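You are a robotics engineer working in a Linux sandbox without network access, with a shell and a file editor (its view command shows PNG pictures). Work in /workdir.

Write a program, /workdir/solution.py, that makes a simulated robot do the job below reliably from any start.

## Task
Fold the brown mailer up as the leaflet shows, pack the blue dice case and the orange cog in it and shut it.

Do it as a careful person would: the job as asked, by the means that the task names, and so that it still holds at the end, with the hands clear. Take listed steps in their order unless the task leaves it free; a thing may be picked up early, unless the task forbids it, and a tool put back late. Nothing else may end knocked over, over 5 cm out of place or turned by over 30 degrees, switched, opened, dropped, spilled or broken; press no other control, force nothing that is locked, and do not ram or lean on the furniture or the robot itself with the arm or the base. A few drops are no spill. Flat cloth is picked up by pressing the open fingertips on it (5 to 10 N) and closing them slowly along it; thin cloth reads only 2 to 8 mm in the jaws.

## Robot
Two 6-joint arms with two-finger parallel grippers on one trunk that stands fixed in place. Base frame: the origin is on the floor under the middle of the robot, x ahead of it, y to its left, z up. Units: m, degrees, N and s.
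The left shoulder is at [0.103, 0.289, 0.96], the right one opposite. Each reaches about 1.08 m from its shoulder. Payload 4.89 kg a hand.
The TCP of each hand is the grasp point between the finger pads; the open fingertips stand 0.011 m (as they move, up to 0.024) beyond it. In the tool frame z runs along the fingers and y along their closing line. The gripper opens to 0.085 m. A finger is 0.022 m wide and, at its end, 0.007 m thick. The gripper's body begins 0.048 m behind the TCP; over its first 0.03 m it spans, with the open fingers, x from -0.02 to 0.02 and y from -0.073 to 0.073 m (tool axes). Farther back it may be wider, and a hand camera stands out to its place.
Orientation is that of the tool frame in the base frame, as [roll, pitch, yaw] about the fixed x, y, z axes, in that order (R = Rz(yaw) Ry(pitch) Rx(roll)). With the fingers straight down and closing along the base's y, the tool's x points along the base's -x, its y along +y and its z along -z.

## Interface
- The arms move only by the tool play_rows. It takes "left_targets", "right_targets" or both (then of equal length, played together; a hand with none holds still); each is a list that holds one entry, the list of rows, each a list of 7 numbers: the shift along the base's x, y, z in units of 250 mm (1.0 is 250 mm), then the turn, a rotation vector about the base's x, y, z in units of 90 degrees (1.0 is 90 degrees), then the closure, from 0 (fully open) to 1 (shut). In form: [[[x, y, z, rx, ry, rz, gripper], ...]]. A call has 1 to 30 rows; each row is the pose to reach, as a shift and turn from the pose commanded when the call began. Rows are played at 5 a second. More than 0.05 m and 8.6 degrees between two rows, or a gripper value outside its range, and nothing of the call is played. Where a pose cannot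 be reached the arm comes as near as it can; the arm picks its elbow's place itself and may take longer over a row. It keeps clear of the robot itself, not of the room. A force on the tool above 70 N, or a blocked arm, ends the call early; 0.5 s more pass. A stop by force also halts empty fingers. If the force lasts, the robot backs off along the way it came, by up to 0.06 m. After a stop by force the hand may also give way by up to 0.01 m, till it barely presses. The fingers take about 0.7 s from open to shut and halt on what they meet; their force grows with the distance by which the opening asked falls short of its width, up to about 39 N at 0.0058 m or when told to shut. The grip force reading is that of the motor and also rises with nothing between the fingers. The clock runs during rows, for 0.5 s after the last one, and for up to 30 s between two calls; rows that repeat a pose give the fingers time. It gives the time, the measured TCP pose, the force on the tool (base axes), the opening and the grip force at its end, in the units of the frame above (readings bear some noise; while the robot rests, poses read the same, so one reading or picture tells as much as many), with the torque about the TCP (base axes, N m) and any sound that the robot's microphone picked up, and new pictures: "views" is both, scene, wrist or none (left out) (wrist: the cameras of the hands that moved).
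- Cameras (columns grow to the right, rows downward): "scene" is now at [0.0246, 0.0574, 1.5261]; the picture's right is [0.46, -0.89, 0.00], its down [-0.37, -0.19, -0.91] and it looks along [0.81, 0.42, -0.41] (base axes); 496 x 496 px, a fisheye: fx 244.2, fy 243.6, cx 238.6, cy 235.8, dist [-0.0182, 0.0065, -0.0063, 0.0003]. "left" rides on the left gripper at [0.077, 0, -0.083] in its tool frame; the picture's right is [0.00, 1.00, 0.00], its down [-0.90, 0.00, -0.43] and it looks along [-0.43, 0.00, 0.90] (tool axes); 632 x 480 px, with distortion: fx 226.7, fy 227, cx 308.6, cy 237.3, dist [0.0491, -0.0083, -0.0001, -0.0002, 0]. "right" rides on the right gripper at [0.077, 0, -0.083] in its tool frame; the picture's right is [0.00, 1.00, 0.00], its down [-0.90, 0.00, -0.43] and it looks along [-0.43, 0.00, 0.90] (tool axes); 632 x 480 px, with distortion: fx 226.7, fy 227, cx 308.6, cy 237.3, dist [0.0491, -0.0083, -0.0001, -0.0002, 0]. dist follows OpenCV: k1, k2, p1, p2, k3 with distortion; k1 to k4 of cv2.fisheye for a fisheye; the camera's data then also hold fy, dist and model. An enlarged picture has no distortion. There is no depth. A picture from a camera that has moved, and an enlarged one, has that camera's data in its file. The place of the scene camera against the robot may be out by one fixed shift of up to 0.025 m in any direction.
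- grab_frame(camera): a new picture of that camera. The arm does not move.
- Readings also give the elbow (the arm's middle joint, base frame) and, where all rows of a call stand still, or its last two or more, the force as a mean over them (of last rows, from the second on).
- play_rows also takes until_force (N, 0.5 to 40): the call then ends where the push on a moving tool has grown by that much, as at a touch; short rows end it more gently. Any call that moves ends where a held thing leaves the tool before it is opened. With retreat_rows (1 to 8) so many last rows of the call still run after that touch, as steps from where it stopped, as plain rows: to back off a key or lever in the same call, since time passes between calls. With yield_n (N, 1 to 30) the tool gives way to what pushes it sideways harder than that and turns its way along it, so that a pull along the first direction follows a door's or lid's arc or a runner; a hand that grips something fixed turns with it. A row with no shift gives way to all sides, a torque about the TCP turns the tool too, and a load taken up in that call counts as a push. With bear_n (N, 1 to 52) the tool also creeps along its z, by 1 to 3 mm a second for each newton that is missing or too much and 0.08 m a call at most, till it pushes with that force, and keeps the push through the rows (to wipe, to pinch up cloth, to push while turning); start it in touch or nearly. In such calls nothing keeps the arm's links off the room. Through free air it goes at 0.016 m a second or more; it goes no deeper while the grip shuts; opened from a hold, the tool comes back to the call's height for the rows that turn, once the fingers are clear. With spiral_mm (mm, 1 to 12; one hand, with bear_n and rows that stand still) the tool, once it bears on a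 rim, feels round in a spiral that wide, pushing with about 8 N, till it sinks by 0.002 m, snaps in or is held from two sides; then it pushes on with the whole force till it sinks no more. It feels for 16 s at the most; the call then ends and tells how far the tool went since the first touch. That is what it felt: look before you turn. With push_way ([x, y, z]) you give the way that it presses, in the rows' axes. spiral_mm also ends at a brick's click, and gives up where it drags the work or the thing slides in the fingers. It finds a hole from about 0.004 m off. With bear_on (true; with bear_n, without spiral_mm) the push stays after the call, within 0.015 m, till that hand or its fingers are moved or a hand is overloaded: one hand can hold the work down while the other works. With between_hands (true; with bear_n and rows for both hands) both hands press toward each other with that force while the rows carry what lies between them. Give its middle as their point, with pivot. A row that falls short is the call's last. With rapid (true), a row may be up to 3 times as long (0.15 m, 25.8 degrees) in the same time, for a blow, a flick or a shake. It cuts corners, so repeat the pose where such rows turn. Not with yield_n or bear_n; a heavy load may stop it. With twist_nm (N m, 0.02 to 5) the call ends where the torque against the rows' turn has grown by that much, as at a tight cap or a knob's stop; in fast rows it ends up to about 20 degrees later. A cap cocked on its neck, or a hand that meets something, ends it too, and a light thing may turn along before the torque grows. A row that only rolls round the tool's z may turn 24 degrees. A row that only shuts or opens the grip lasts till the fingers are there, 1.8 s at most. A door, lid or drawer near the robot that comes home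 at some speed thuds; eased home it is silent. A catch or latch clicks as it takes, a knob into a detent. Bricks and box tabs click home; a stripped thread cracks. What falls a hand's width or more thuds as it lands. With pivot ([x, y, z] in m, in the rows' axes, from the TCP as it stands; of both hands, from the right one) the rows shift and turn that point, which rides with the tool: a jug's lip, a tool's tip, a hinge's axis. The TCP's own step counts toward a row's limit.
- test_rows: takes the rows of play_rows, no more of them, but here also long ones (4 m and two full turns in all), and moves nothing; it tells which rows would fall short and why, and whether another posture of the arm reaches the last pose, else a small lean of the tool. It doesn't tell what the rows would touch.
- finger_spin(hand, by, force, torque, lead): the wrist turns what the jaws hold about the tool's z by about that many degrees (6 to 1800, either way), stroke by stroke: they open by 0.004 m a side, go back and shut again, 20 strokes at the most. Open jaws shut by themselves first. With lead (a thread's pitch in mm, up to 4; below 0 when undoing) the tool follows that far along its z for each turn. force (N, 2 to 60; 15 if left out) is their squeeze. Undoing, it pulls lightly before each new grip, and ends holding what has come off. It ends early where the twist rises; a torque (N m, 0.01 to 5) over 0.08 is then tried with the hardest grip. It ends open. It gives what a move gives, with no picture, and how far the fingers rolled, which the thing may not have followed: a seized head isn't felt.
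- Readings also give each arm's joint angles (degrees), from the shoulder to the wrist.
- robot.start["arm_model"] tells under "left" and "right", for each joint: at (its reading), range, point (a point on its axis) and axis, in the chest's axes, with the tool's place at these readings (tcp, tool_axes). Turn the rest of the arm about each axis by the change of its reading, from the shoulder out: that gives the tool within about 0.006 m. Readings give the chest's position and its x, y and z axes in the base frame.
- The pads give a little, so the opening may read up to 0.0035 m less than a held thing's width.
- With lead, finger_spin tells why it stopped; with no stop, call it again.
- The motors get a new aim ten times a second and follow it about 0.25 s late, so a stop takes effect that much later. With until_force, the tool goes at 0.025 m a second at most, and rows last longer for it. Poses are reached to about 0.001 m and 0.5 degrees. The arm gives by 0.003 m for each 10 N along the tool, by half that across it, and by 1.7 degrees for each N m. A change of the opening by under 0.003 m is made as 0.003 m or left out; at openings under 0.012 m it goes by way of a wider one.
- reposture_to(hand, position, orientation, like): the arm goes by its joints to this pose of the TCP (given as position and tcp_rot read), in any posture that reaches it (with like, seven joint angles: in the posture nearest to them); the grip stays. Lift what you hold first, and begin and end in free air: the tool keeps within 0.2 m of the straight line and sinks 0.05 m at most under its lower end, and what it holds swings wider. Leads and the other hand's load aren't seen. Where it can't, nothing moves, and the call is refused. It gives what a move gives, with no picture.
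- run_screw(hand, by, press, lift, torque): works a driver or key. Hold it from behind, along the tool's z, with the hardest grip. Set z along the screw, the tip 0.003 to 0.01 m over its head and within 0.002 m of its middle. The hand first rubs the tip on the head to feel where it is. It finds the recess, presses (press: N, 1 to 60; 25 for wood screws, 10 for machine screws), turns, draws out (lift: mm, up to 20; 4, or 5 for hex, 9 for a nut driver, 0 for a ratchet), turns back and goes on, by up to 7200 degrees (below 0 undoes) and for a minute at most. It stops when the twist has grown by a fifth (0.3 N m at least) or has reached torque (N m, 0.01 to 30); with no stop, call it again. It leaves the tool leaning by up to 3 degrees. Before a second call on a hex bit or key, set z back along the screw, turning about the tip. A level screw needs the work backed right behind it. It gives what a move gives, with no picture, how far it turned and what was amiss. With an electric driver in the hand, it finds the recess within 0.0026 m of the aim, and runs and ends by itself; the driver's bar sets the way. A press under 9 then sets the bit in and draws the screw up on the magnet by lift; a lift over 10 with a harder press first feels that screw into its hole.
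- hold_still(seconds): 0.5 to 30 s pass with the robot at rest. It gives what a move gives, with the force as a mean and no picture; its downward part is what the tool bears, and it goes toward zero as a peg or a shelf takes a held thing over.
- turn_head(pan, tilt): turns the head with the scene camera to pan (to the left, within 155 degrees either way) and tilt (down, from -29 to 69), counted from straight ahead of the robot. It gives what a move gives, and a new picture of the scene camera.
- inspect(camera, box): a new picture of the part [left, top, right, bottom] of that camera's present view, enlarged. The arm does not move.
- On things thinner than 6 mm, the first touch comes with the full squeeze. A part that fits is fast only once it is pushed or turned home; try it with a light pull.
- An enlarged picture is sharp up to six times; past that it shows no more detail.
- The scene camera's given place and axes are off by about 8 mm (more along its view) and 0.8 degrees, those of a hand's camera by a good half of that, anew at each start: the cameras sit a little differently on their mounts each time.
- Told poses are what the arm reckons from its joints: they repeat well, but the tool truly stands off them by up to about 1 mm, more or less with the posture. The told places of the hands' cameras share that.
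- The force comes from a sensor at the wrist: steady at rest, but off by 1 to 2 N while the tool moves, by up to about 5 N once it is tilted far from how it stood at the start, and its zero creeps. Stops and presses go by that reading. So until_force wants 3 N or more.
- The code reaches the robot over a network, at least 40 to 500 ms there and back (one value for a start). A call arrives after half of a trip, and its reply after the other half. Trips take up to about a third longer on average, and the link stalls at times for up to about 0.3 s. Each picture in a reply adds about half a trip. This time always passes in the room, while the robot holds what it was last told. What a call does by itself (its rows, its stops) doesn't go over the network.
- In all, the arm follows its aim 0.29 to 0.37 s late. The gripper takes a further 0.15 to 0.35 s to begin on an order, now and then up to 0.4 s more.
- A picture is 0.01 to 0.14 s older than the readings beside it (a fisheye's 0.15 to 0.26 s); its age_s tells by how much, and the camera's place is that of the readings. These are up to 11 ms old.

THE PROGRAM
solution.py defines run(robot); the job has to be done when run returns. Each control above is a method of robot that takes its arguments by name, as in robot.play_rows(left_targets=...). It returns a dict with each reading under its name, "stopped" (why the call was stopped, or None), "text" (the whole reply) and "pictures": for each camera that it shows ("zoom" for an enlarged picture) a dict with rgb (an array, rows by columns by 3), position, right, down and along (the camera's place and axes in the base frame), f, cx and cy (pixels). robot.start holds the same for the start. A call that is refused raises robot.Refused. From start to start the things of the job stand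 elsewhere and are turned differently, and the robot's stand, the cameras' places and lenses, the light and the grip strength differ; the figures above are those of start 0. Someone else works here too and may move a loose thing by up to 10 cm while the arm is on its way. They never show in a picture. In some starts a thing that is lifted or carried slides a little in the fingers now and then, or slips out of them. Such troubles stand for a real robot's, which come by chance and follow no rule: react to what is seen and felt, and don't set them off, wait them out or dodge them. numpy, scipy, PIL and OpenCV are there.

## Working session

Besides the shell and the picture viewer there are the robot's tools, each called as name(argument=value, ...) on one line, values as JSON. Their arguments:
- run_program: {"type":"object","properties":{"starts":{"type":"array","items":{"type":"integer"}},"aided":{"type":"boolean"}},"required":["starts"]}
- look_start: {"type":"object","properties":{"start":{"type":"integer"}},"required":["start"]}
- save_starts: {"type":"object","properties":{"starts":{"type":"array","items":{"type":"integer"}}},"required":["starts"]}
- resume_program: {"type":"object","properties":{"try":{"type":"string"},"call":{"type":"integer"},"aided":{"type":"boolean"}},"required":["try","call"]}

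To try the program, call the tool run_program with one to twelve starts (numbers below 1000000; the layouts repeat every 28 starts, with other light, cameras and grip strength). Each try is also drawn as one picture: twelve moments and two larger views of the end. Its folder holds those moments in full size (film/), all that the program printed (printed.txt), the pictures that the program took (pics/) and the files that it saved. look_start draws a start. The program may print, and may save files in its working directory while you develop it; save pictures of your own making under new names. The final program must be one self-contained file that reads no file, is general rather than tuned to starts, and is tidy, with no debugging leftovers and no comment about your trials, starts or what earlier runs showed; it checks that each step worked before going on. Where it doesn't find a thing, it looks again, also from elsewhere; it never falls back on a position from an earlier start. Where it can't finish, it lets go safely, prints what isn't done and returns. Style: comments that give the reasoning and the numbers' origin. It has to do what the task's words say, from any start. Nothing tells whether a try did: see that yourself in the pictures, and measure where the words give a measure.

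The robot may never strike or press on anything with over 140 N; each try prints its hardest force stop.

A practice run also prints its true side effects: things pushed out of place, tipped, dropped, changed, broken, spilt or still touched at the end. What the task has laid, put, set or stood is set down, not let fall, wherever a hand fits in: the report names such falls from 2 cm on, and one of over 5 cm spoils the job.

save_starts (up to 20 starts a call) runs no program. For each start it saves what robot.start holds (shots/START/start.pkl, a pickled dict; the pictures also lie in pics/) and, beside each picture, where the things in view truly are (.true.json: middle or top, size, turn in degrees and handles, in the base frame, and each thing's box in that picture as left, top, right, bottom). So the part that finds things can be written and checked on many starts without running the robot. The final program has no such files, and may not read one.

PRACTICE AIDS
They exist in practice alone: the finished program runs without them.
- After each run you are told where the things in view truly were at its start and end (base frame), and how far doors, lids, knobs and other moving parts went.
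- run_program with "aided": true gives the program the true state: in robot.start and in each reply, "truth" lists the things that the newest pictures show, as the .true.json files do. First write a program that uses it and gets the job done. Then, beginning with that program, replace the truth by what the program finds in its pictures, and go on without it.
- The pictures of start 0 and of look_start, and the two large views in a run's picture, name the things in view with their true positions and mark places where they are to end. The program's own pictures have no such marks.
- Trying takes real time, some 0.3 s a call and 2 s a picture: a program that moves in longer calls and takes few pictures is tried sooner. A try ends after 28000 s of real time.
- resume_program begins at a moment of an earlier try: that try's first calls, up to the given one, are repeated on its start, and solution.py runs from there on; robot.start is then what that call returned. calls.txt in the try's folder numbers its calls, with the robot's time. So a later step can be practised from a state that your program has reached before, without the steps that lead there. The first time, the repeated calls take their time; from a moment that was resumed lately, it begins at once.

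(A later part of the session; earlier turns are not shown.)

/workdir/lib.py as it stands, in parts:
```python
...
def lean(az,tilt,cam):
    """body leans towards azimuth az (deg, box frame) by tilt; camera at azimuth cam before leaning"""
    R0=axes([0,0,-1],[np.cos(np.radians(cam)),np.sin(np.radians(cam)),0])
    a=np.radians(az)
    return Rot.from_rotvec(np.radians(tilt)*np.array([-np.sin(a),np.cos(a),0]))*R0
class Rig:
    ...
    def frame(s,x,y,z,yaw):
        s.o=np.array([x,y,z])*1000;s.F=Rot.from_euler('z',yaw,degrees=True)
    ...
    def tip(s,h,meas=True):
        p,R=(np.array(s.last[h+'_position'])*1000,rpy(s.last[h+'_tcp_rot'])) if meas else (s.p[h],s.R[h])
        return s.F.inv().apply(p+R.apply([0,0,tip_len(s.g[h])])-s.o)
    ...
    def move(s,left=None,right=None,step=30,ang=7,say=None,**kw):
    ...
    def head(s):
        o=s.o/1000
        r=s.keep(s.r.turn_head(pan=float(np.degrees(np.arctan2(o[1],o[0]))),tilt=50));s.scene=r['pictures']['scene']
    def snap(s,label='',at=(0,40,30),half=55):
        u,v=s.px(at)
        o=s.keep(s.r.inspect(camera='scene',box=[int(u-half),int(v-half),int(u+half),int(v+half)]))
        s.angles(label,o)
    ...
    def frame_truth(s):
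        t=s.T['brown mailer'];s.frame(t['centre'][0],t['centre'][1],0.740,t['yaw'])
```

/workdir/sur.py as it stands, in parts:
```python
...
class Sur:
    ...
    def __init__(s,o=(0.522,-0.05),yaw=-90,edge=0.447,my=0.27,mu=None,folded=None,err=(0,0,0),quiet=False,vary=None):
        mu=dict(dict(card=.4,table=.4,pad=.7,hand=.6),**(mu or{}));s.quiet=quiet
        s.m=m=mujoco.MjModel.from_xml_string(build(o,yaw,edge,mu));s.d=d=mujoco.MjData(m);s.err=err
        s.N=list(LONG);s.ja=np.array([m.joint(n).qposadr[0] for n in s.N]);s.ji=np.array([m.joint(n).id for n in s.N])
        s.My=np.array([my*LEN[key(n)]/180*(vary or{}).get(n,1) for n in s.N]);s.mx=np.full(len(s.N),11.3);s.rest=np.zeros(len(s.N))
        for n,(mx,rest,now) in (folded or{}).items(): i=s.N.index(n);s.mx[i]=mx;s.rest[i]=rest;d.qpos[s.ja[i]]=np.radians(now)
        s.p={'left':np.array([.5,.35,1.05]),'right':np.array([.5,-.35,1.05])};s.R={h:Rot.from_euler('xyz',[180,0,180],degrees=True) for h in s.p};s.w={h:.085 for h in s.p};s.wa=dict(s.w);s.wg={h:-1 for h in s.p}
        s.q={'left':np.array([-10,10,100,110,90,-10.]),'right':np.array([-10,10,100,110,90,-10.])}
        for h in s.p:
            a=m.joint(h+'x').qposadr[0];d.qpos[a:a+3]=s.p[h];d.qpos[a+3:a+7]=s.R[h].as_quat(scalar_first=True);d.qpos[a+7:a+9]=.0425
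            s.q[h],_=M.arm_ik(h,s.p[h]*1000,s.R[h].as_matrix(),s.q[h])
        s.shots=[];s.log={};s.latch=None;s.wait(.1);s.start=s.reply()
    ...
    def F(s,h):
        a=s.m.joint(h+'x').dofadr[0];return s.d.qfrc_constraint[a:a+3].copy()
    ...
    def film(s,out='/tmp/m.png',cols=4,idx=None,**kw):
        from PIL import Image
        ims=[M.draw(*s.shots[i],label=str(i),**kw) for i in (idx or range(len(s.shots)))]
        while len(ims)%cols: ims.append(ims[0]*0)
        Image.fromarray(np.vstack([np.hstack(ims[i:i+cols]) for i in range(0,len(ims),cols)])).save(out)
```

run_program(starts=[5,3,13], aided=true)

```text
start 5: the program ran to its end; ended at 11 s after 7 calls; force stops 0; side effects: none; picture: runs/012_start5/film.png
truly, at the start (base frame, m): brown mailer middle [0.642, -0.033, 0.741], turned -90.0 degrees; blue dice case middle [0.807, -0.295, 0.749], turned -178.0 degrees; brown mailer inside top [0.646, -0.033, 0.743], turned -90.0 degrees; orange cog middle [0.825, 0.233, 0.748], turned 151.0 degrees; brown mailer right inner wall middle [0.641, -0.227, 0.741], turned to 0.0 degrees (shut 90.0, open 0.0); brown mailer right wall top middle [0.641, -0.193, 0.741], turned to 0.0 degrees (shut 90.0, open 0.0); brown mailer right back ear middle [0.726, -0.147, 0.741], turned to 0.0 degrees (shut 90.0, open 0.0); brown mailer right outer wall middle [0.641, -0.158, 0.741], turned to -0.0 degrees (shut 90.0, open 0.0); brown mailer right lid wing middle [0.811, -0.138, 0.741], turned to 0.0 degrees (shut 90.0, open 0.0); brown mailer right front ear middle [0.557, -0.146, 0.741], turned to -0.0 degrees (shut 90.0, open 0.0); brown mailer left inner wall middle [0.642, 0.161, 0.741], turned to 0.0 degrees (shut 90.0, open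 0.0); brown mailer left wall top middle [0.642, 0.127, 0.741], turned to 0.0 degrees (shut 90.0, open 0.0); brown mailer left outer wall middle [0.642, 0.092, 0.741], turned to -0.0 degrees (shut 90.0, open 0.0); brown mailer left front ear middle [0.558, 0.081, 0.741], turned to -0.0 degrees (shut 90.0, open 0.0); brown mailer left back ear middle [0.726, 0.081, 0.741], turned to 0.0 degrees (shut 90.0, open 0.0); brown mailer back wall middle [0.727, -0.033, 0.741], turned to -0.0 degrees (shut 90.0, open 0.0)
truly, at the end (base frame, m): brown mailer middle [0.608, -0.025, 0.742], turned -73.0 degrees; blue dice case middle [0.807, -0.295, 0.749], turned -178.0 degrees; brown mailer inside top [0.612, -0.024, 0.743], turned -73.0 degrees; orange cog middle [0.825, 0.233, 0.748], turned 151.0 degrees; brown mailer right outer wall middle [0.644, -0.145, 0.741], turned to -0.0 degrees (shut 90.0, open 0.0); brown mailer left front ear middle [0.494, 0.059, 0.742], turned to 0.0 degrees (shut 90.0, open 0.0); brown mailer right wall top middle [0.655, -0.178, 0.742], turned to 0.1 degrees (shut 90.0, open 0.0); brown mailer left outer wall middle [0.571, 0.095, 0.742], turned to 0.0 degrees (shut 90.0, open 0.0); brown mailer left wall top middle [0.561, 0.128, 0.742], turned to 0.1 degrees (shut 90.0, open 0.0); brown mailer right inner wall middle [0.665, -0.211, 0.742], turned to -0.0 degrees (shut 90.0, open 0.0); brown mailer right back ear middle [0.722, -0.109, 0.742], turned to 0.0 degrees (shut 90.0, open 0.0); brown mailer right front ear middle [0.561, -0.158, 0.742], turned to 0.0 degrees (shut 90.0, open 0.0); brown mailer left inner wall middle [0.551, 0.161, 0.742], turned to 0.0 degrees (shut 90.0, open 0.0); brown mailer front wall middle [0.526,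 -0.05, 0.742], turned to 0.0 degrees (shut 90.0, open 0.0); brown mailer left back ear middle [0.655, 0.108, 0.742], turned to 0.0 degrees (shut 90.0, open 0.0); brown mailer back wall middle [0.69, 0.0, 0.742], turned to -0.0 degrees (shut 90.0, open 0.0)
truly, parts that move: brown mailer right inner wall turns from 90 (shut) to 0 (open) degrees: 0 at the start, 0 to 0 on the way, -0 at the end; brown mailer right wall top turns from 90 (shut) to 0 (open) degrees: 0 at the start, 0 to 0.1 on the way, 0.1 at the end; brown mailer right back ear turns from 90 (shut) to 0 (open) degrees: 0 at the start, 0 to 0 on the way, 0 at the end; brown mailer right outer wall turns from 90 (shut) to 0 (open) degrees: -0 at the start, -0 to -0 on the way, -0 at the end; brown mailer right lid wing turns from 90 (shut) to 0 (open) degrees: 0 at the start, 0 to 0 on the way, 0 at the end; brown mailer right front ear turns from 90 (shut) to 0 (open) degrees: -0 at the start, -0 to -0 on the way, 0 at the end; brown mailer left inner wall turns from 90 (shut) to 0 (open) degrees: 0 at the start, 0 to 0 on the way, 0 at the end; brown mailer left wall top turns from 90 (shut) to 0 (open) degrees: 0 at the start, 0 to 0.1 on the way, 0.1 at the end
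press t=5.5 | l tip [-129.6, 0.0, 1.9] F [-1.0, 0.9, 4.2] w 0.0 | r tip [129.8, 0.2, 2.2] F [0.3, -1.7, 6.5] w 0.0
drag t=9.0 | l tip [-112.9, -124.7, 2.3] F [-0.6, 4.1, 5.0] w 0.0 | r tip [113.3, 5.1, 2.2] F [2.5, -0.6, 7.1] w 0.0
  # drag  [([-8.0, -34.0, 1.0], -73.0, 0)]
  # up  [([-8.0, -34.0, 2.0], -73.0, 0)]

start 3: the program ran to its end; ended at 11 s after 7 calls; force stops 0; side effects: none; picture: runs/012_start3/film.png
truly, at the start (base frame, m): brown mailer middle [0.655, 0.06, 0.741], turned -91.0 degrees; blue dice case middle [0.777, -0.14, 0.749], turned -140.0 degrees; brown mailer inside top [0.659, 0.06, 0.743], turned -91.0 degrees; orange cog middle [0.719, 0.383, 0.748], turned -38.0 degrees; brown mailer left inner wall middle [0.658, 0.254, 0.741], turned to 0.0 degrees (shut 90.0, open 0.0); brown mailer left wall top middle [0.657, 0.22, 0.741], turned to 0.0 degrees (shut 90.0, open 0.0); brown mailer left outer wall middle [0.657, 0.185, 0.741], turned to -0.0 degrees (shut 90.0, open 0.0); brown mailer left back ear middle [0.741, 0.173, 0.741], turned to 0.0 degrees (shut 90.0, open 0.0); brown mailer left lid wing middle [0.826, 0.163, 0.741], turned to 0.0 degrees (shut 90.0, open 0.0); brown mailer left front ear middle [0.572, 0.175, 0.741], turned to -0.0 degrees (shut 90.0, open 0.0); brown mailer right inner wall middle [0.651, -0.134, 0.741], turned to 0.0 degrees (shut 90.0, open 0.0); brown mailer right wall top middle [0.652, -0.099, 0.741], turned to 0.0 degrees (shut 90.0, open 0.0); brown mailer right outer wall middle [0.653, -0.065, 0.741], turned to -0.0 degrees (shut 90.0, open 0.0); brown mailer right front ear middle [0.569, -0.052, 0.741], turned to -0.0 degrees (shut 90.0, open 0.0); brown mailer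 right back ear middle [0.737, -0.055, 0.741], turned to 0.0 degrees (shut 90.0, open 0.0); brown mailer back wall middle [0.74, 0.059, 0.741], turned to -0.0 degrees (shut 90.0, open 0.0)
truly, at the end (base frame, m): brown mailer middle [0.614, 0.067, 0.742], turned -71.0 degrees; blue dice case middle [0.777, -0.14, 0.749], turned -140.0 degrees; brown mailer inside top [0.618, 0.069, 0.743], turned -71.0 degrees; orange cog middle [0.719, 0.383, 0.748], turned -38.0 degrees; brown mailer right outer wall middle [0.656, -0.051, 0.741], turned to -0.0 degrees (shut 90.0, open 0.0); brown mailer right wall top middle [0.667, -0.084, 0.742], turned to 0.1 degrees (shut 90.0, open 0.0); brown mailer left outer wall middle [0.573, 0.185, 0.741], turned to -0.0 degrees (shut 90.0, open 0.0); brown mailer left front ear middle [0.497, 0.147, 0.742], turned to 0.0 degrees (shut 90.0, open 0.0); brown mailer left wall top middle [0.562, 0.218, 0.742], turned to 0.1 degrees (shut 90.0, open 0.0); brown mailer right inner wall middle [0.679, -0.116, 0.742], turned to -0.0 degrees (shut 90.0, open 0.0); brown mailer left inner wall middle [0.55, 0.25, 0.742], turned to 0.0 degrees (shut 90.0, open 0.0); brown mailer right back ear middle [0.731, -0.012, 0.742], turned to 0.0 degrees (shut 90.0, open 0.0); brown mailer right front ear middle [0.573, -0.068, 0.742], turned to 0.0 degrees (shut 90.0, open 0.0); brown mailer left back ear middle [0.656, 0.202, 0.742], turned to 0.0 degrees (shut 90.0, open 0.0); brown mailer front wall middle [0.534, 0.039, 0.742], turned to 0.0 degrees (shut 90.0, open 0.0); brown mailer back wall middle [0.695, 0.095, 0.741], turned to -0.0 degrees (shut 90.0, open 0.0)
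truly, parts that move: brown mailer left inner wall turns from 90 (shut) to 0 (open) degrees: 0 at the start, 0 to 0 on the way, 0 at the end; brown mailer left wall top turns from 90 (shut) to 0 (open) degrees: 0 at the start, 0 to 0.1 on the way, 0.1 at the end; brown mailer left outer wall turns from 90 (shut) to 0 (open) degrees: -0 at the start, -0 to -0 on the way, -0 at the end; brown mailer left back ear turns from 90 (shut) to 0 (open) degrees: 0 at the start, 0 to 0 on the way, 0 at the end; brown mailer left lid wing turns from 90 (shut) to 0 (open) degrees: 0 at the start, 0 to 0 on the way, 0 at the end; brown mailer left front ear turns from 90 (shut) to 0 (open) degrees: -0 at the start, -0 to -0 on the way, 0 at the end; brown mailer right inner wall turns from 90 (shut) to 0 (open) degrees: 0 at the start, 0 to 0 on the way, -0 at the end; brown mailer right wall top turns from 90 (shut) to 0 (open) degrees: 0 at the start, 0 to 0.1 on the way, 0.1 at the end
press t=5.2 | l tip [-130.2, 0.1, 2.6] F [-0.5, -1.0, 7.2] w 0.0 | r tip [130.0, -0.3, 2.7] F [1.0, -1.6, 6.4] w 0.0
drag t=8.6 | l tip [-112.9, -123.9, 2.5] F [-1.2, 3.2, 6.8] w 0.0 | r tip [113.8, 4.9, 2.8] F [2.9, -0.0, 7.2] w 0.0
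  # drag  [([-6.0, -40.0, 2.0], -71.0, 0)]
  # up  [([-6.0, -41.0, 2.0], -71.0, 0)]

start 13: the program ran to its end; ended at 11 s after 7 calls; force stops 0; side effects: none; picture: runs/012_start13/film.png
truly, at the start (base frame, m): brown mailer middle [0.612, 0.064, 0.741], turned -101.0 degrees; blue dice case middle [0.641, -0.388, 0.749], turned -19.0 degrees; brown mailer inside top [0.616, 0.063, 0.743], turned -101.0 degrees; orange cog middle [0.619, 0.348, 0.748], turned -83.0 degrees; brown mailer left front ear middle [0.552, 0.192, 0.741], turned to -0.0 degrees (shut 90.0, open 0.0); brown mailer left outer wall middle [0.636, 0.186, 0.741], turned to -0.0 degrees (shut 90.0, open 0.0); brown mailer left wall top middle [0.643, 0.221, 0.741], turned to 0.0 degrees (shut 90.0, open 0.0); brown mailer left inner wall middle [0.65, 0.254, 0.741], turned to 0.0 degrees (shut 90.0, open 0.0); brown mailer front wall middle [0.529, 0.08, 0.741], turned to 0.0 degrees (shut 90.0, open 0.0); brown mailer left back ear middle [0.717, 0.159, 0.741], turned to 0.0 degrees (shut 90.0, open 0.0); brown mailer back wall middle [0.696, 0.047, 0.741], turned to -0.0 degrees (shut 90.0, open 0.0); brown mailer right front ear middle [0.508, -0.032, 0.741], turned to -0.0 degrees (shut 90.0, open 0.0); brown mailer left lid wing middle [0.799, 0.134, 0.741], turned to 0.0 degrees (shut 90.0, open 0.0); brown mailer right inner wall middle [0.575, -0.127, 0.741], turned to 0.0 degrees (shut 90.0, open 0.0); brown mailer right outer wall middle [0.588, -0.059, 0.741], turned to -0.0 degrees (shut 90.0, open 0.0); brown mailer right wall top middle [0.582, -0.093, 0.741], turned to 0.0 degrees (shut 90.0, open 0.0)
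truly, at the end (base frame, m): brown mailer middle [0.572, 0.078, 0.742], turned -80.0 degrees; blue dice case middle [0.641, -0.388, 0.749], turned -19.0 degrees; brown mailer inside top [0.576, 0.078, 0.743], turned -80.0 degrees; orange cog middle [0.619, 0.348, 0.748], turned -83.0 degrees; brown mailer right outer wall middle [0.594, -0.045, 0.742], turned to -0.0 degrees (shut 90.0, open 0.0); brown mailer right wall top middle [0.6, -0.08, 0.742], turned to 0.1 degrees (shut 90.0, open 0.0); brown mailer left outer wall middle [0.55, 0.201, 0.742], turned to 0.0 degrees (shut 90.0, open 0.0); brown mailer left wall top middle [0.544, 0.235, 0.742], turned to 0.1 degrees (shut 90.0, open 0.0); brown mailer left front ear middle [0.469, 0.175, 0.742], turned to 0.0 degrees (shut 90.0, open 0.0); brown mailer right inner wall middle [0.607, -0.113, 0.742], turned to -0.0 degrees (shut 90.0, open 0.0); brown mailer left inner wall middle [0.537, 0.269, 0.742], turned to -0.0 degrees (shut 90.0, open 0.0); brown mailer right back ear middle [0.675, -0.019, 0.742], turned to 0.0 degrees (shut 90.0, open 0.0); brown mailer right front ear middle [0.509, -0.049, 0.742], turned to 0.0 degrees (shut 90.0, open 0.0); brown mailer left back ear middle [0.634, 0.205, 0.742], turned to 0.0 degrees (shut 90.0, open 0.0); brown mailer front wall middle [0.488, 0.062, 0.742], turned to 0.0 degrees (shut 90.0, open 0.0); brown mailer back wall middle [0.656, 0.093, 0.742], turned to -0.0 degrees (shut 90.0, open 0.0)
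truly, parts that move: brown mailer left front ear turns from 90 (shut) to 0 (open) degrees: -0 at the start, -0 to -0 on the way, 0 at the end; brown mailer left outer wall turns from 90 (shut) to 0 (open) degrees: -0 at the start, -0 to -0 on the way, 0 at the end; brown mailer left wall top turns from 90 (shut) to 0 (open) degrees: 0 at the start, 0 to 0.1 on the way, 0.1 at the end; brown mailer left inner wall turns from 90 (shut) to 0 (open) degrees: 0 at the start, 0 to 0 on the way, -0 at the end; brown mailer front wall turns from 90 (shut) to 0 (open) degrees: 0 at the start, 0 to 0 on the way, 0 at the end; brown mailer left back ear turns from 90 (shut) to 0 (open) degrees: 0 at the start, 0 to 0 on the way, 0 at the end; brown mailer back wall turns from 90 (shut) to 0 (open) degrees: -0 at the start, -0 to -0 on the way, -0 at the end; brown mailer right front ear turns from 90 (shut) to 0 (open) degrees: -0 at the start, -0 to -0 on the way, 0 at the end
press t=5.3 | l tip [-130.0, 0.1, 2.5] F [0.9, -0.8, 6.5] w 0.0 | r tip [129.6, -0.1, 2.2] F [0.6, -1.0, 5.4] w 0.0
drag t=8.8 | l tip [-113.2, -123.1, 2.6] F [-1.8, 3.5, 7.5] w 0.0 | r tip [113.0, 5.7, 2.5] F [2.4, -0.2, 4.5] w 0.0
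  # drag  [([-5.0, -42.0, 2.0], -80.0, 0)]
  # up  [([-6.0, -42.0, 2.0], -80.0, 0)]
```

```bash
cd /workdir; ls -la --time-style=full-iso runs/01[2-4]*/ | grep -E 'calls|printed|film.png'; cat runs/012*/calls.txt
```

```text
-rw-r--r--  1 agent agent    124 1970-01-01 00:00:00.000000000 +0000 calls.txt
-rw-r--r--  1 agent agent 803538 1970-01-01 00:00:00.000000000 +0000 film.png
-rw-r--r--  1 agent agent    317 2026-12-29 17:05:38.745183583 +0000 printed.txt
-rw-r--r--  1 agent agent    124 1970-01-01 00:00:00.000000000 +0000 calls.txt
-rw-r--r--  1 agent agent 812657 1970-01-01 00:00:00.000000000 +0000 film.png
-rw-r--r--  1 agent agent    318 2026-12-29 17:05:38.321183565 +0000 printed.txt
-rw-r--r--  1 agent agent    124 1970-01-01 00:00:00.000000000 +0000 calls.txt
-rw-r--r--  1 agent agent 803590 1970-01-01 00:00:00.000000000 +0000 film.png
-rw-r--r--  1 agent agent    316 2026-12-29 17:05:38.401183569 +0000 printed.txt
1 1.1 s turn_head
2 4.0 s play_rows
3 5.3 s play_rows
4 8.8 s play_rows
5 9.0 s inspect
6 10.4 s play_rows
7 10.7 s inspect
1 1.4 s turn_head
2 4.0 s play_rows
3 5.2 s play_rows
4 8.6 s play_rows
5 8.8 s inspect
6 10.1 s play_rows
7 10.4 s inspect
1 1.4 s turn_head
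2 4.2 s play_rows
3 5.5 s play_rows
4 9.0 s play_rows
5 9.2 s inspect
6 10.6 s play_rows
7 10.9 s inspect
```

```bash
cd /workdir
cat > ph1.py <<'E'
def sind(a): return np.sin(np.radians(a))
def cosd(a): return np.cos(np.radians(a))
def rz(a): return Rot.from_euler('z',a,degrees=True)
def rx(a): return Rot.from_euler('x',a,degrees=True)
def ry(a): return Rot.from_euler('y',a,degrees=True)
DOWN=lean(0,0,-90)
OTHER={'left':'right','right':'left'}
SIDE={'left':-1,'right':1}
def at(point,R,local,w=None):
    """waypoint that puts the tool's point local (from the tip's middle) on point"""
    return (np.array(point,float)-R.apply(local),R,w)
def wall_pt(sy,X,a,r,n=0):
    """point of the front (sy=-1) or back wall at angle a: r from the hinge, n to its inside"""
    return np.array([X,sy*(54+r*cosd(a)-n*sind(a)),1.5+r*sind(a)+n*cosd(a)])
def press(r,h,point,R,w,force):
    p=np.array(point,float)
    r.move(**{h:[(p+[0,0,6],R,w)]})
    r.move(**{h:[(None,)]*6},bear_n=force,push_way=[0,0,-1],bear_on=True,say='hold')
def cage_to(r,x,y,yaw):
    def n(s,out,z): return (np.array([s*(138+7.5+out),s*(55.5+11+out),z]),DOWN,0)
    r.move(left=[n(-1,12,70),n(-1,12,8)],right=[n(1,12,70),n(1,12,8)],step=45)
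    r.move(left=[n(-1,12,-1),n(-1,-.5,-1)],right=[n(1,12,-1),n(1,-.5,-1)],step=6,say='cage')
    r.frame(x,y,0.74,yaw)
    r.move(left=[n(-1,-.5,-1)],right=[n(1,-.5,-1)],step=20,say='moved')
    r.move(left=[n(-1,5,-1),n(-1,8,60)],right=[n(1,5,-1),n(1,8,60)]);r.snap('caged')
def hold_flap(r,h,force=35):
    s=SIDE[h];R=lean(90-90*s,30,90-90*s)
    r.move(**{h:[((s*185,0,80),R,70)]})
    press(r,h,(s*175,0,8),R,70,force)
def fold_back(r,top=165):
    X=0;E=(11,0,0)
    def edge(a,pre,over):
        p=wall_pt(1,X,a,223.3-pre,-1.5);return at(p-[0,0,over],DOWN,E,0)
    r.move(right=[((X,200,70),DOWN,0),((X,298,40),),((X,298,6),)])
    r.move(right=[edge(0,-10,1),edge(0,3,1)],step=4,say='B push')
    r.move(right=[edge(a,3+a/5,1) for a in(2,4,6,9,12,16,20)],step=10,say='B20');r.snap('B20')
    r.move(right=[edge(a,7+(a-20)/6,1+(a-20)/10) for a in range(26,93,6)],step=25,say='B92');r.snap('B92')
    def face(a,rad,back=0): return at(wall_pt(1,X,a,rad,-1.5),rx(-back)*DOWN,E)
    r.move(right=[face(a,195) for a in range(100,141,10)]+[face(138,120,10),face(135,52,15)],step=30,say='B135');r.snap('B135')
    r.move(right=[face(a,52,15) for a in range(141,top+1,6)],step=6,say='Btop');r.snap('Btop')
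    r.move(right=[face(150,52,15),face(135,52,15),face(135,120,10)]+[face(a,200) for a in range(130,69,-10)]+[(face(70,200)[0]+[0,10,60],)],step=30);r.snap('B rest')
def fold_front(r,top=165):
    X=-60;R=rx(25)*DOWN
    def way(a,pre=0):
        if a<=65: return at(wall_pt(-1,X,a,63,-1.5)+[0,pre,0],R,(-11,0,-15))
        return at(wall_pt(-1,X,a,50,-1.5),R,(-11,0,0))
    r.move(right=[((40,-60,260),DOWN),((X,-150,90),R,0)],step=45)
    r.move(right=[(way(0,-12)[0]+[0,0,30],),way(0,-12)])
    r.move(right=[way(0,3)]+[way(a,3) for a in range(5,31,5)],step=6,say='F30');r.snap('F30')
    r.move(right=[way(a,max(0,(60-a)/10)) for a in range(40,141,10)],step=12,say='F140');r.snap('F140')
    r.move(right=[way(a) for a in range(147,top+1,6)],step=6,say='Ftop');r.snap('Ftop')
    r.move(right=[way(a) for a in range(150,69,-20)]+[(way(70)[0]+[0,-20,70],)],step=20);r.snap('F rest')
def push_back(r,dy):
    def n(s,y,z): return (np.array([s*190,y-50-11,z]),DOWN,0)
    r.move(left=[(r.tip('left')+[0,0,25],),(r.tip('left')+[0,-20,70],),n(-1,-12,50),n(-1,-12,6)],right=[n(1,-12,90),n(1,-12,70),n(1,-12,50),n(1,-12,6)])
    r.move(left=[n(-1,-12,.5),n(-1,25,.5),n(-1,dy,-1)],right=[n(1,-12,.5),n(1,25,.5),n(1,dy,-1)],step=12,say='pushed')
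    r.o=r.o+r.F.apply([0,dy,0])
    r.move(left=[n(-1,-10,2),n(-1,-10,110)],right=[n(1,-10,2),n(1,-10,110)]);r.snap('pushed')
def hold_floor(r,h,force=25):
    s=SIDE[h];R=lean(90-90*s,25,-90)
    r.move(**{h:[((s*80,-5,110),R,0),((s*40,-5,25),)]})
    press(r,h,(s*35,-5,6),R,0,force)
def unhold(r,h):
    s=SIDE[h]
    r.move(**{h:[((s*40,-5,25),),((s*80,-5,110),),((s*190,-40,130),)]})
def fold_ear(r,h,sy,wall=84):
    s=SIDE[h]
    def way(al,rad=33,gap=0):
        if sy>0: R=lean(90-s*(90-np.interp(al,[-45,0,90,170],[35,10,-20,-65])),np.interp(al,[0,90,170],[52,45,25]),-90)
        else: R=lean(90-90*s,np.interp(al,[0,90,170],[25,20,10]),-90)
        rho=12+gap
        d=rad*cosd(al)+rho*sind(al);n=rad*sind(al)-rho*cosd(al)
        return (wall_pt(sy,s*(90+d),wall,22,n),R,0)
    p,R,_=way(-45,38,8)
    r.move(**{h:[((s*200,p[1]*.5,110),R,0),(p+[s*75,sy*15,60],),(p+[s*35,sy*10,5],),(p,)]})
    r.move(**{h:[way(a) for a in range(-30,91,15)]},step=12,say='ear90');r.snap('ear90')
    r.move(**{h:[way(a) for a in range(105,196,15)]},step=12,say='ear180');r.snap('ear180')
    r.move(**{h:[way(a) for a in (165,135,105,75)]+[(way(75)[0]+[s*70,0,70],)]},step=20);r.snap('ear rest')
E
sed -i 's/table=.4/table=.65/' sur.py
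cat > t.py <<'E'
import sur,time
exec(open('lib.py').read());exec(open('ph1.py').read())
t=time.time()
S=sur.Sur(o=(0.642,-0.033));r=Rig(S);r.frame_truth();r.head()
cage_to(r,0.509,-0.06,-90);hold_flap(r,'left');fold_back(r);fold_front(r);push_back(r,70);hold_floor(r,'left');fold_ear(r,'right',1);fold_ear(r,'right',-1)
print(time.time()-t)
S.film(size=320,scale=.65,cols=5,c=(0,50,70))
E
python3 t.py
```

```text
      ~ 
      ~ LFE/l.pad-:1 RBE/r.pad+:1 l.pad+/table:4 l.pad-/table:6 r.pad+/table:6 r.pad-/table:4
cage t=4.1 | l tip [-145.5, -66.5, 0.0] F [-1.2, -1.3, 2.6] w -0.1 | r tip [145.5, 66.5, 0.0] F [1.2, 1.3, 2.6] w -0.1
      ~ LFE/l.pad-:3 LOW/l.pad-:1 RBE/r.pad+:10 ROW/r.pad+:8 ROW/r.pad-:5 l.pad+/table:7 l.pad-/table:21 r.pad+/table:10 r.pad-/table:11
moved t=6.0 | l tip [-145.6, -65.8, -0.0] F [-1.6, 0.5, 2.6] w -0.1 | r tip [145.5, 66.8, 0.0] F [1.2, 2.0, 2.6] w -0.1
      ~ l.pad+/table:6 l.pad-/table:4 r.pad+/table:4 r.pad-/table:6
  # caged  [([-0.0, 0.0, 2.0], np.float64(-90.1), 0.0)]
      ~ 
      ~ 
      ~ LIW/l.pad+:18 LIW/l.pad-:17
hold t=13.4 | l tip [-175.0, -0.0, 8.2] F [0.0, -0.0, 35.0] w 70.0
      ~ LIW/l.pad+:18 LIW/l.pad-:17
      ~ LIW/l.pad+:18 LIW/l.pad-:17 TF/r.pad+:4 TF/r.pad-:3 r.pad+/table:4 r.pad-/table:4
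B push t=18.2 | r tip [0.5, 288.1, 0.0] F [1.4, 7.0, 2.7] w 0.0
      ~ LIW/l.pad+:19 LIW/l.pad-:22 TF/r.pad+:8 TF/r.pad-:3
B20 t=20.9 | r tip [1.1, 271.7, 73.6] F [2.9, 7.5, 1.5] w -0.2
  # B20 BW=9 LFE=1 LIW=1 LOW=1 LWT=-1 L=12 TF=5 [([-1.0, -4.0, 3.0], np.float64(-91.1), 1.0)]
      ~ BW/LLW:37 BW/RLW:37 LIW/l.pad+:22 LIW/l.pad-:18 TF/r.pad+:8
B92 t=23.8 | r tip [-0.1, 59.9, 198.0] F [-0.1, 1.4, 1.5] w -0.0
  # B92 BW=67 LIW=1 LWT=-1 L=33 TF=3 [([-1.0, -5.0, 2.0], np.float64(-91.4), 0.1)]
      ~ BW/LLW:21 BW/RLW:21 BW/r.pad+:6 L/r.pad+:13 L/r.pad-:4 LBE/LOW:7 LBE/floor:14 LIW/l.pad+:22 LIW/l.pad-:18 RBE/ROW:7 RBE/floor:14 TF/r.pad+:3
B135 t=27.3 | r tip [0.0, 29.9, 38.8] F [0.1, 2.7, 5.9] w -0.0
  # B135 BW=129 LBE=-1 L=17 RBE=-1 [([-0.0, -5.0, 2.0], np.float64(-91.4), 0.0)]
      ~ BW/r.pad+:26 BW/r.pad-:16 LBE/LOW:22 LBE/floor:269 LIW/l.pad+:18 LIW/l.pad-:17 RBE/ROW:22 RBE/floor:269
Btop t=28.8 | r tip [-0.3, 15.1, 19.3] F [-0.6, 1.2, 14.8] w -0.0
  # Btop BW=157 LBE=-80 L=17 RBE=-80 [([-0.0, -5.0, 1.0], np.float64(-91.4), 0.0)]
      ~ BW/LLW:4 BW/RLW:4 BW/r.pad+:9 BW/r.pad-:4 L/r.pad+:12 LBE/floor:56 LIW/l.pad+:20 LIW/l.pad-:18 RBE/floor:56 TF/r.pad+:1
  # B rest BW=84 LBE=-39 L=16 RBE=-39 [([-0.0, -7.0, 2.0], np.float64(-92.2), 0.0)]
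      ~ LIW/l.pad+:17 LIW/l.pad-:18
      ~ LIW/l.pad+:17 LIW/l.pad-:18
      ~ FW/r.pad+:15 FW/r.pad-:12 LIW/l.pad+:22 LIW/l.pad-:22
F30 t=40.0 | r tip [-58.1, -114.0, 13.3] F [4.8, -10.3, -0.4] w -0.3
  # F30 BW=84 FW=7 LBE=-39 LIW=8 LOW=2 LWT=7 L=16 RBE=-40 [([-6.0, 7.0, 45.0], np.float64(-88.4), 16.5)]
      ~ FW/r.pad+:14 LFE/LOW:2 LFE/floor:4 LIW/l.pad+:20 LIW/l.pad-:23 RFE/ROW:2 RFE/floor:4
F140 t=42.7 | r tip [-59.1, -28.0, 32.6] F [2.3, -3.7, 6.4] w -0.2
  # F140 BW=84 FW=129 LBE=-39 LIW=1 LWT=-1 L=16 RBE=-39 [([1.0, 13.0, 2.0], np.float64(-86.9), 0.1)]
      ~ FW/r.pad+:28 FW/r.pad-:7 LFE/LOW:22 LFE/floor:174 LIW/l.pad+:18 LIW/l.pad-:18 RFE/ROW:22 RFE/floor:174
Ftop t=44.2 | r tip [-59.7, -21.3, 24.2] F [1.2, -14.3, 33.4] w -0.0
  # Ftop BW=84 FW=142 LBE=-39 LFE=-11 LIW=1 LWT=-1 L=16 RBE=-39 RFE=-11 [([0.0, 13.0, 2.0], np.float64(-86.8), 0.0)]
      ~ FW/r.pad+:25 FW/r.pad-:4 LFE/LOW:18 LFE/floor:135 LIW/l.pad+:18 LIW/l.pad-:19 RFE/ROW:18 RFE/floor:135
  # F rest BW=84 FW=75 LBE=-39 LIW=1 LWT=-1 L=16 RBE=-39 [([0.0, 13.0, 2.0], np.float64(-86.7), 0.1)]
      ~ LIW/l.pad+:17 LIW/l.pad-:17
      ~ l.pad+/table:32 l.pad-/table:33
   ! ['force above 70 N']
pushed t=53.7 | l tip [-190.0, -73.0, -12.7] F [0.0, -0.8, -0.4] w 0.0 | r tip [190.0, -46.3, 0.5] F [0.0, 0.0, 0.0] w 0.0
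      ~ l.pad+/table:31 l.pad-/table:31
   ! ['force above 70 N']
  # pushed BW=84 FW=75 LBE=-39 L=16 RBE=-39 [([-0.0, -54.0, 2.0], np.float64(-85.1), 0.0)]
      ~ l.pad+/table:20 l.pad-/table:50
   ! ['force above 70 N']
      ~ l.pad+/table:14 l.pad-/table:38
   ! ['force above 70 N']
      ~ LFE/l.cpl-:4 l.fol+/table:14 l.pad+/table:5 l.pad-/table:5
hold t=57.6 | l tip [-176.3, -143.0, -36.1] F [-1.4, -2.1, 20.2] w -0.2
      ~ LFE/l.cpl-:7 l.fol+/table:18 l.pad+/table:4
      ~ BW/LLW:1 BW/RLW:1 LFE/LOW:3 LFE/l.cpl-:2 LIW/l.fol+:2 RBE/r.pad+:1 RLW/r.cpl+:4 l.fol+/table:18 l.pad+/table:3
ear90 t=64.2 | r tip [102.8, 23.7, 27.1] F [2.3, 0.9, 0.5] w 0.0
  # ear90 BW=102 FW=71 LBE=-39 LFE=-1 LOW=2 L=20 RBE=-39 RLW=3 [([-11.0, -35.0, 7.0], np.float64(-77.3), 2.9)]
      ~ BW/LLW:2 BW/RLW:2 LFE/LOW:7 LFE/l.cpl-:6 LFE/l.palm:2 LIW/l.fol+:3 RLW/r.cpl+:9 ROW/r.pad-:4 l.fol+/table:20 l.pad+/table:3 l.pad-/table:2
ear180 t=66.3 | r tip [55.0, 53.3, 23.7] F [0.0, 0.0, 0.0] w -0.0
  # ear180 BW=84 FW=75 LBE=-39 L=17 RBE=-39 RLW=57 [([-72.0, 0.0, 2.0], np.float64(-62.3), 0.0)]
      ~ l.fol+/table:18 l.pad+/table:1 l.pad-/table:1
  # ear rest BW=84 FW=75 LBE=-39 L=16 RBE=-39 RLW=57 [([-72.0, 0.0, 2.0], np.float64(-62.5), 0.0)]
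      ~ l.fol+/table:18 l.pad+/table:1 l.pad-/table:1
      ~ l.fol+/table:18 l.pad+/table:1 l.pad-/table:1
ear90 t=74.6 | r tip [102.0, -23.5, 26.8] F [0.0, 0.0, 0.0] w -0.0
  # ear90 BW=84 FW=75 LBE=-39 L=16 RBE=-39 RLW=57 [([-72.0, 0.0, 2.0], np.float64(-62.5), 0.0)]
      ~ l.fol+/table:18 l.pad+/table:1 l.pad-/table:1
ear180 t=76.5 | r tip [55.0, -53.3, 23.7] F [0.0, 0.0, 0.0] w -0.0
  # ear180 BW=84 FW=75 LBE=-39 L=16 RBE=-39 RLW=57 [([-72.0, 0.0, 2.0], np.float64(-62.5), 0.0)]
      ~ l.fol+/table:18 l.pad+/table:1 l.pad-/table:1
  # ear rest BW=84 FW=75 LBE=-39 L=16 RBE=-39 RLW=57 [([-72.0, 0.0, 2.0], np.float64(-62.5), 0.0)]
15.531518936157227
```

```bash
cd /workdir && cat runs/011_start5/printed.txt; cat runs/010_start5/printed.txt | head -30
```

```text
   ! ['stopped in row 2 (left hand): the held thing left the tool; the commanded pose is now the measured one']
bear t=47.7 | l tip [-40.0, 41.8, 9.7] F [-0.9, -7.8, 29.7] w 0.0
90 t=51.8 | r tip [50.2, -65.6, 52.6] F [1.2, -2.9, 1.8] w 0.0
  # 90 BW=0 FW=89 LBE=0 LFE=0 LIW=-0 LLW=0 LOW=0 LWT=0 L=0 RFE=0 ROW=0 RWT=-0 [([0.0, 2.0, 1.0], -83.0, 0)]
  # rel BW=0 FW=44 LBE=0 LFE=0 LIW=-0 LLW=0 LOW=0 LWT=0 L=-0 RFE=0 ROW=0 RWT=-0 [([0.0, 2.0, 2.0], -83.0, 0)]
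115 t=59.7 | r tip [50.6, -43.9, 49.4] F [-0.0, -4.0, 0.9] w 0.0
  # 115 BW=0 FW=112 LBE=0 LFE=0 LIW=-0 LLW=0 LOW=0 LWT=0 L=-0 RFE=0 ROW=0 RWT=-0 [([1.0, 2.0, 2.0], -83.0, 0)]
  # rel BW=0 FW=58 LBE=0 LFE=0 LIW=-0 LLW=0 LOW=0 LWT=0 L=-0 RBE=0 RFE=0 ROW=0 [([1.0, 2.0, 2.0], -83.0, 0)]
140 t=68.2 | r tip [50.4, -25.0, 37.8] F [1.4, -4.2, 4.3] w 0.0
  # 140 BW=0 FW=136 LBE=0 LFE=-3 LLW=0 LOW=0 LWT=0 L=-0 RBE=0 RFE=-3 ROW=0 RWT=-0 [([1.0, 2.0, 1.0], -83.0, 0)]
  # rel BW=0 FW=71 LBE=0 LFE=-1 LIW=-0 LLW=0 LOW=0 LWT=0 L=-0 RBE=0 RFE=-1 ROW=0 [([1.0, 2.0, 2.0], -83.0, 0)]
165 t=78.2 | r tip [49.8, -15.5, 24.9] F [-0.0, -9.8, 16.9] w 0.0
  # 165 BW=0 FW=157 LBE=0 LFE=-63 LLW=0 LOW=0 LWT=0 L=-0 RBE=0 RFE=-63 ROW=0 RWT=-0 [([1.0, 2.0, 1.0], -83.0, 0)]
  # rel BW=0 FW=84 LBE=0 LFE=-33 LIW=-0 LLW=0 LOW=0 LWT=0 L=-0 RBE=0 RFE=-33 ROW=0 [([1.0, 3.0, 2.0], -83.0, 0)]
  # rel20 BW=0 FW=84 LBE=0 LFE=-33 LIW=-0 LLW=0 LOW=0 LWT=0 L=-0 RBE=0 RFE=-33 ROW=0 [([1.0, 3.0, 1.0], -83.0, 0)]
bear t=14.5 | l tip [-29.9, 0.5, 7.7] F [-0.4, -10.5, 50.4] w 85.8
push t=16.8 | r tip [51.1, -126.0, -0.3] F [4.1, -15.5, 4.9] w 0.0
6 t=18.1 | r tip [51.5, -124.9, 4.9] F [2.9, -10.4, -1.4] w 0.0
12 t=19.4 | r tip [51.3, -123.7, 10.9] F [2.2, -11.2, -2.0] w 0.0
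18 t=20.6 | r tip [51.5, -122.3, 17.4] F [2.5, -11.2, -1.9] w 0.0
  # 18 BW=0 FW=16 LBE=0 LFE=0 LIW=0 LOW=0 LWT=0 L=-0 RBE=0 RFE=0 ROW=0 RWT=-0 [([-1.0, 3.0, 1.0], -89.0, 0)]
24 t=22.3 | r tip [51.4, -120.1, 24.2] F [2.9, -10.9, -0.7] w 0.0
30 t=23.6 | r tip [51.4, -116.7, 30.8] F [4.0, -12.0, 1.4] w 0.0
  # 30 BW=0 FW=30 LBE=0 LFE=0 LIW=0 LOW=0 LWT=0 L=-0 RBE=0 RFE=0 ROW=0 RWT=-0 [([-1.0, 3.0, 1.0], -89.0, 0)]
36 t=25.2 | r tip [51.4, -112.9, 37.2] F [3.1, -11.4, 2.4] w 0.0
42 t=26.5 | r tip [51.2, -108.0, 42.8] F [3.5, -11.5, 3.7] w 0.0
  # 42 BW=0 FW=43 LBE=0 LFE=0 LIW=0 LOW=0 LWT=0 L=-0 RBE=0 RFE=0 ROW=0 RWT=-0 [([-1.0, 3.0, 1.0], -89.0, 0)]
60 t=28.6 | r tip [51.1, -96.9, 52.3] F [5.3, -17.5, 18.2] w 0.0
  # 60 BW=0 FW=56 LBE=0 LFE=0 LIW=0 LOW=0 LWT=0 L=-0 RBE=0 RFE=0 ROW=0 RWT=-0 [([-1.0, 3.0, 1.0], -89.0, 0)]
rel t=32.7 | r tip [50.7, -131.8, 9.9] F [0.0, 0.0, -0.1] w 0.0
  # rel BW=0 FW=26 LBE=0 LFE=0 LIW=0 LOW=0 LWT=0 L=-0 RBE=0 RFE=0 ROW=0 RWT=-0 [([-1.0, 3.0, 1.0], -89.0, 0)]
90 t=37.0 | r tip [51.6, -73.8, 43.1] F [4.9, -23.1, 3.1] w 0.0
  # 90 BW=0 FW=68 LBE=0 LFE=0 LIW=0 LOW=0 LWT=0 L=-0 RBE=0 RFE=0 ROW=0 RWT=-0 [([-5.0, 11.0, 1.0], -84.0, 0)]
rel t=40.2 | r tip [50.4, -120.1, 35.0] F [0.3, 0.3, 0.0] w 0.0
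  # rel BW=0 FW=33 LBE=0 LFE=0 LIW=-0 LLW=0 LOW=0 LWT=0 L=-0 RBE=0 RFE=0 ROW=0 [([-5.0, 11.0, 1.0], -84.0, 0)]
```

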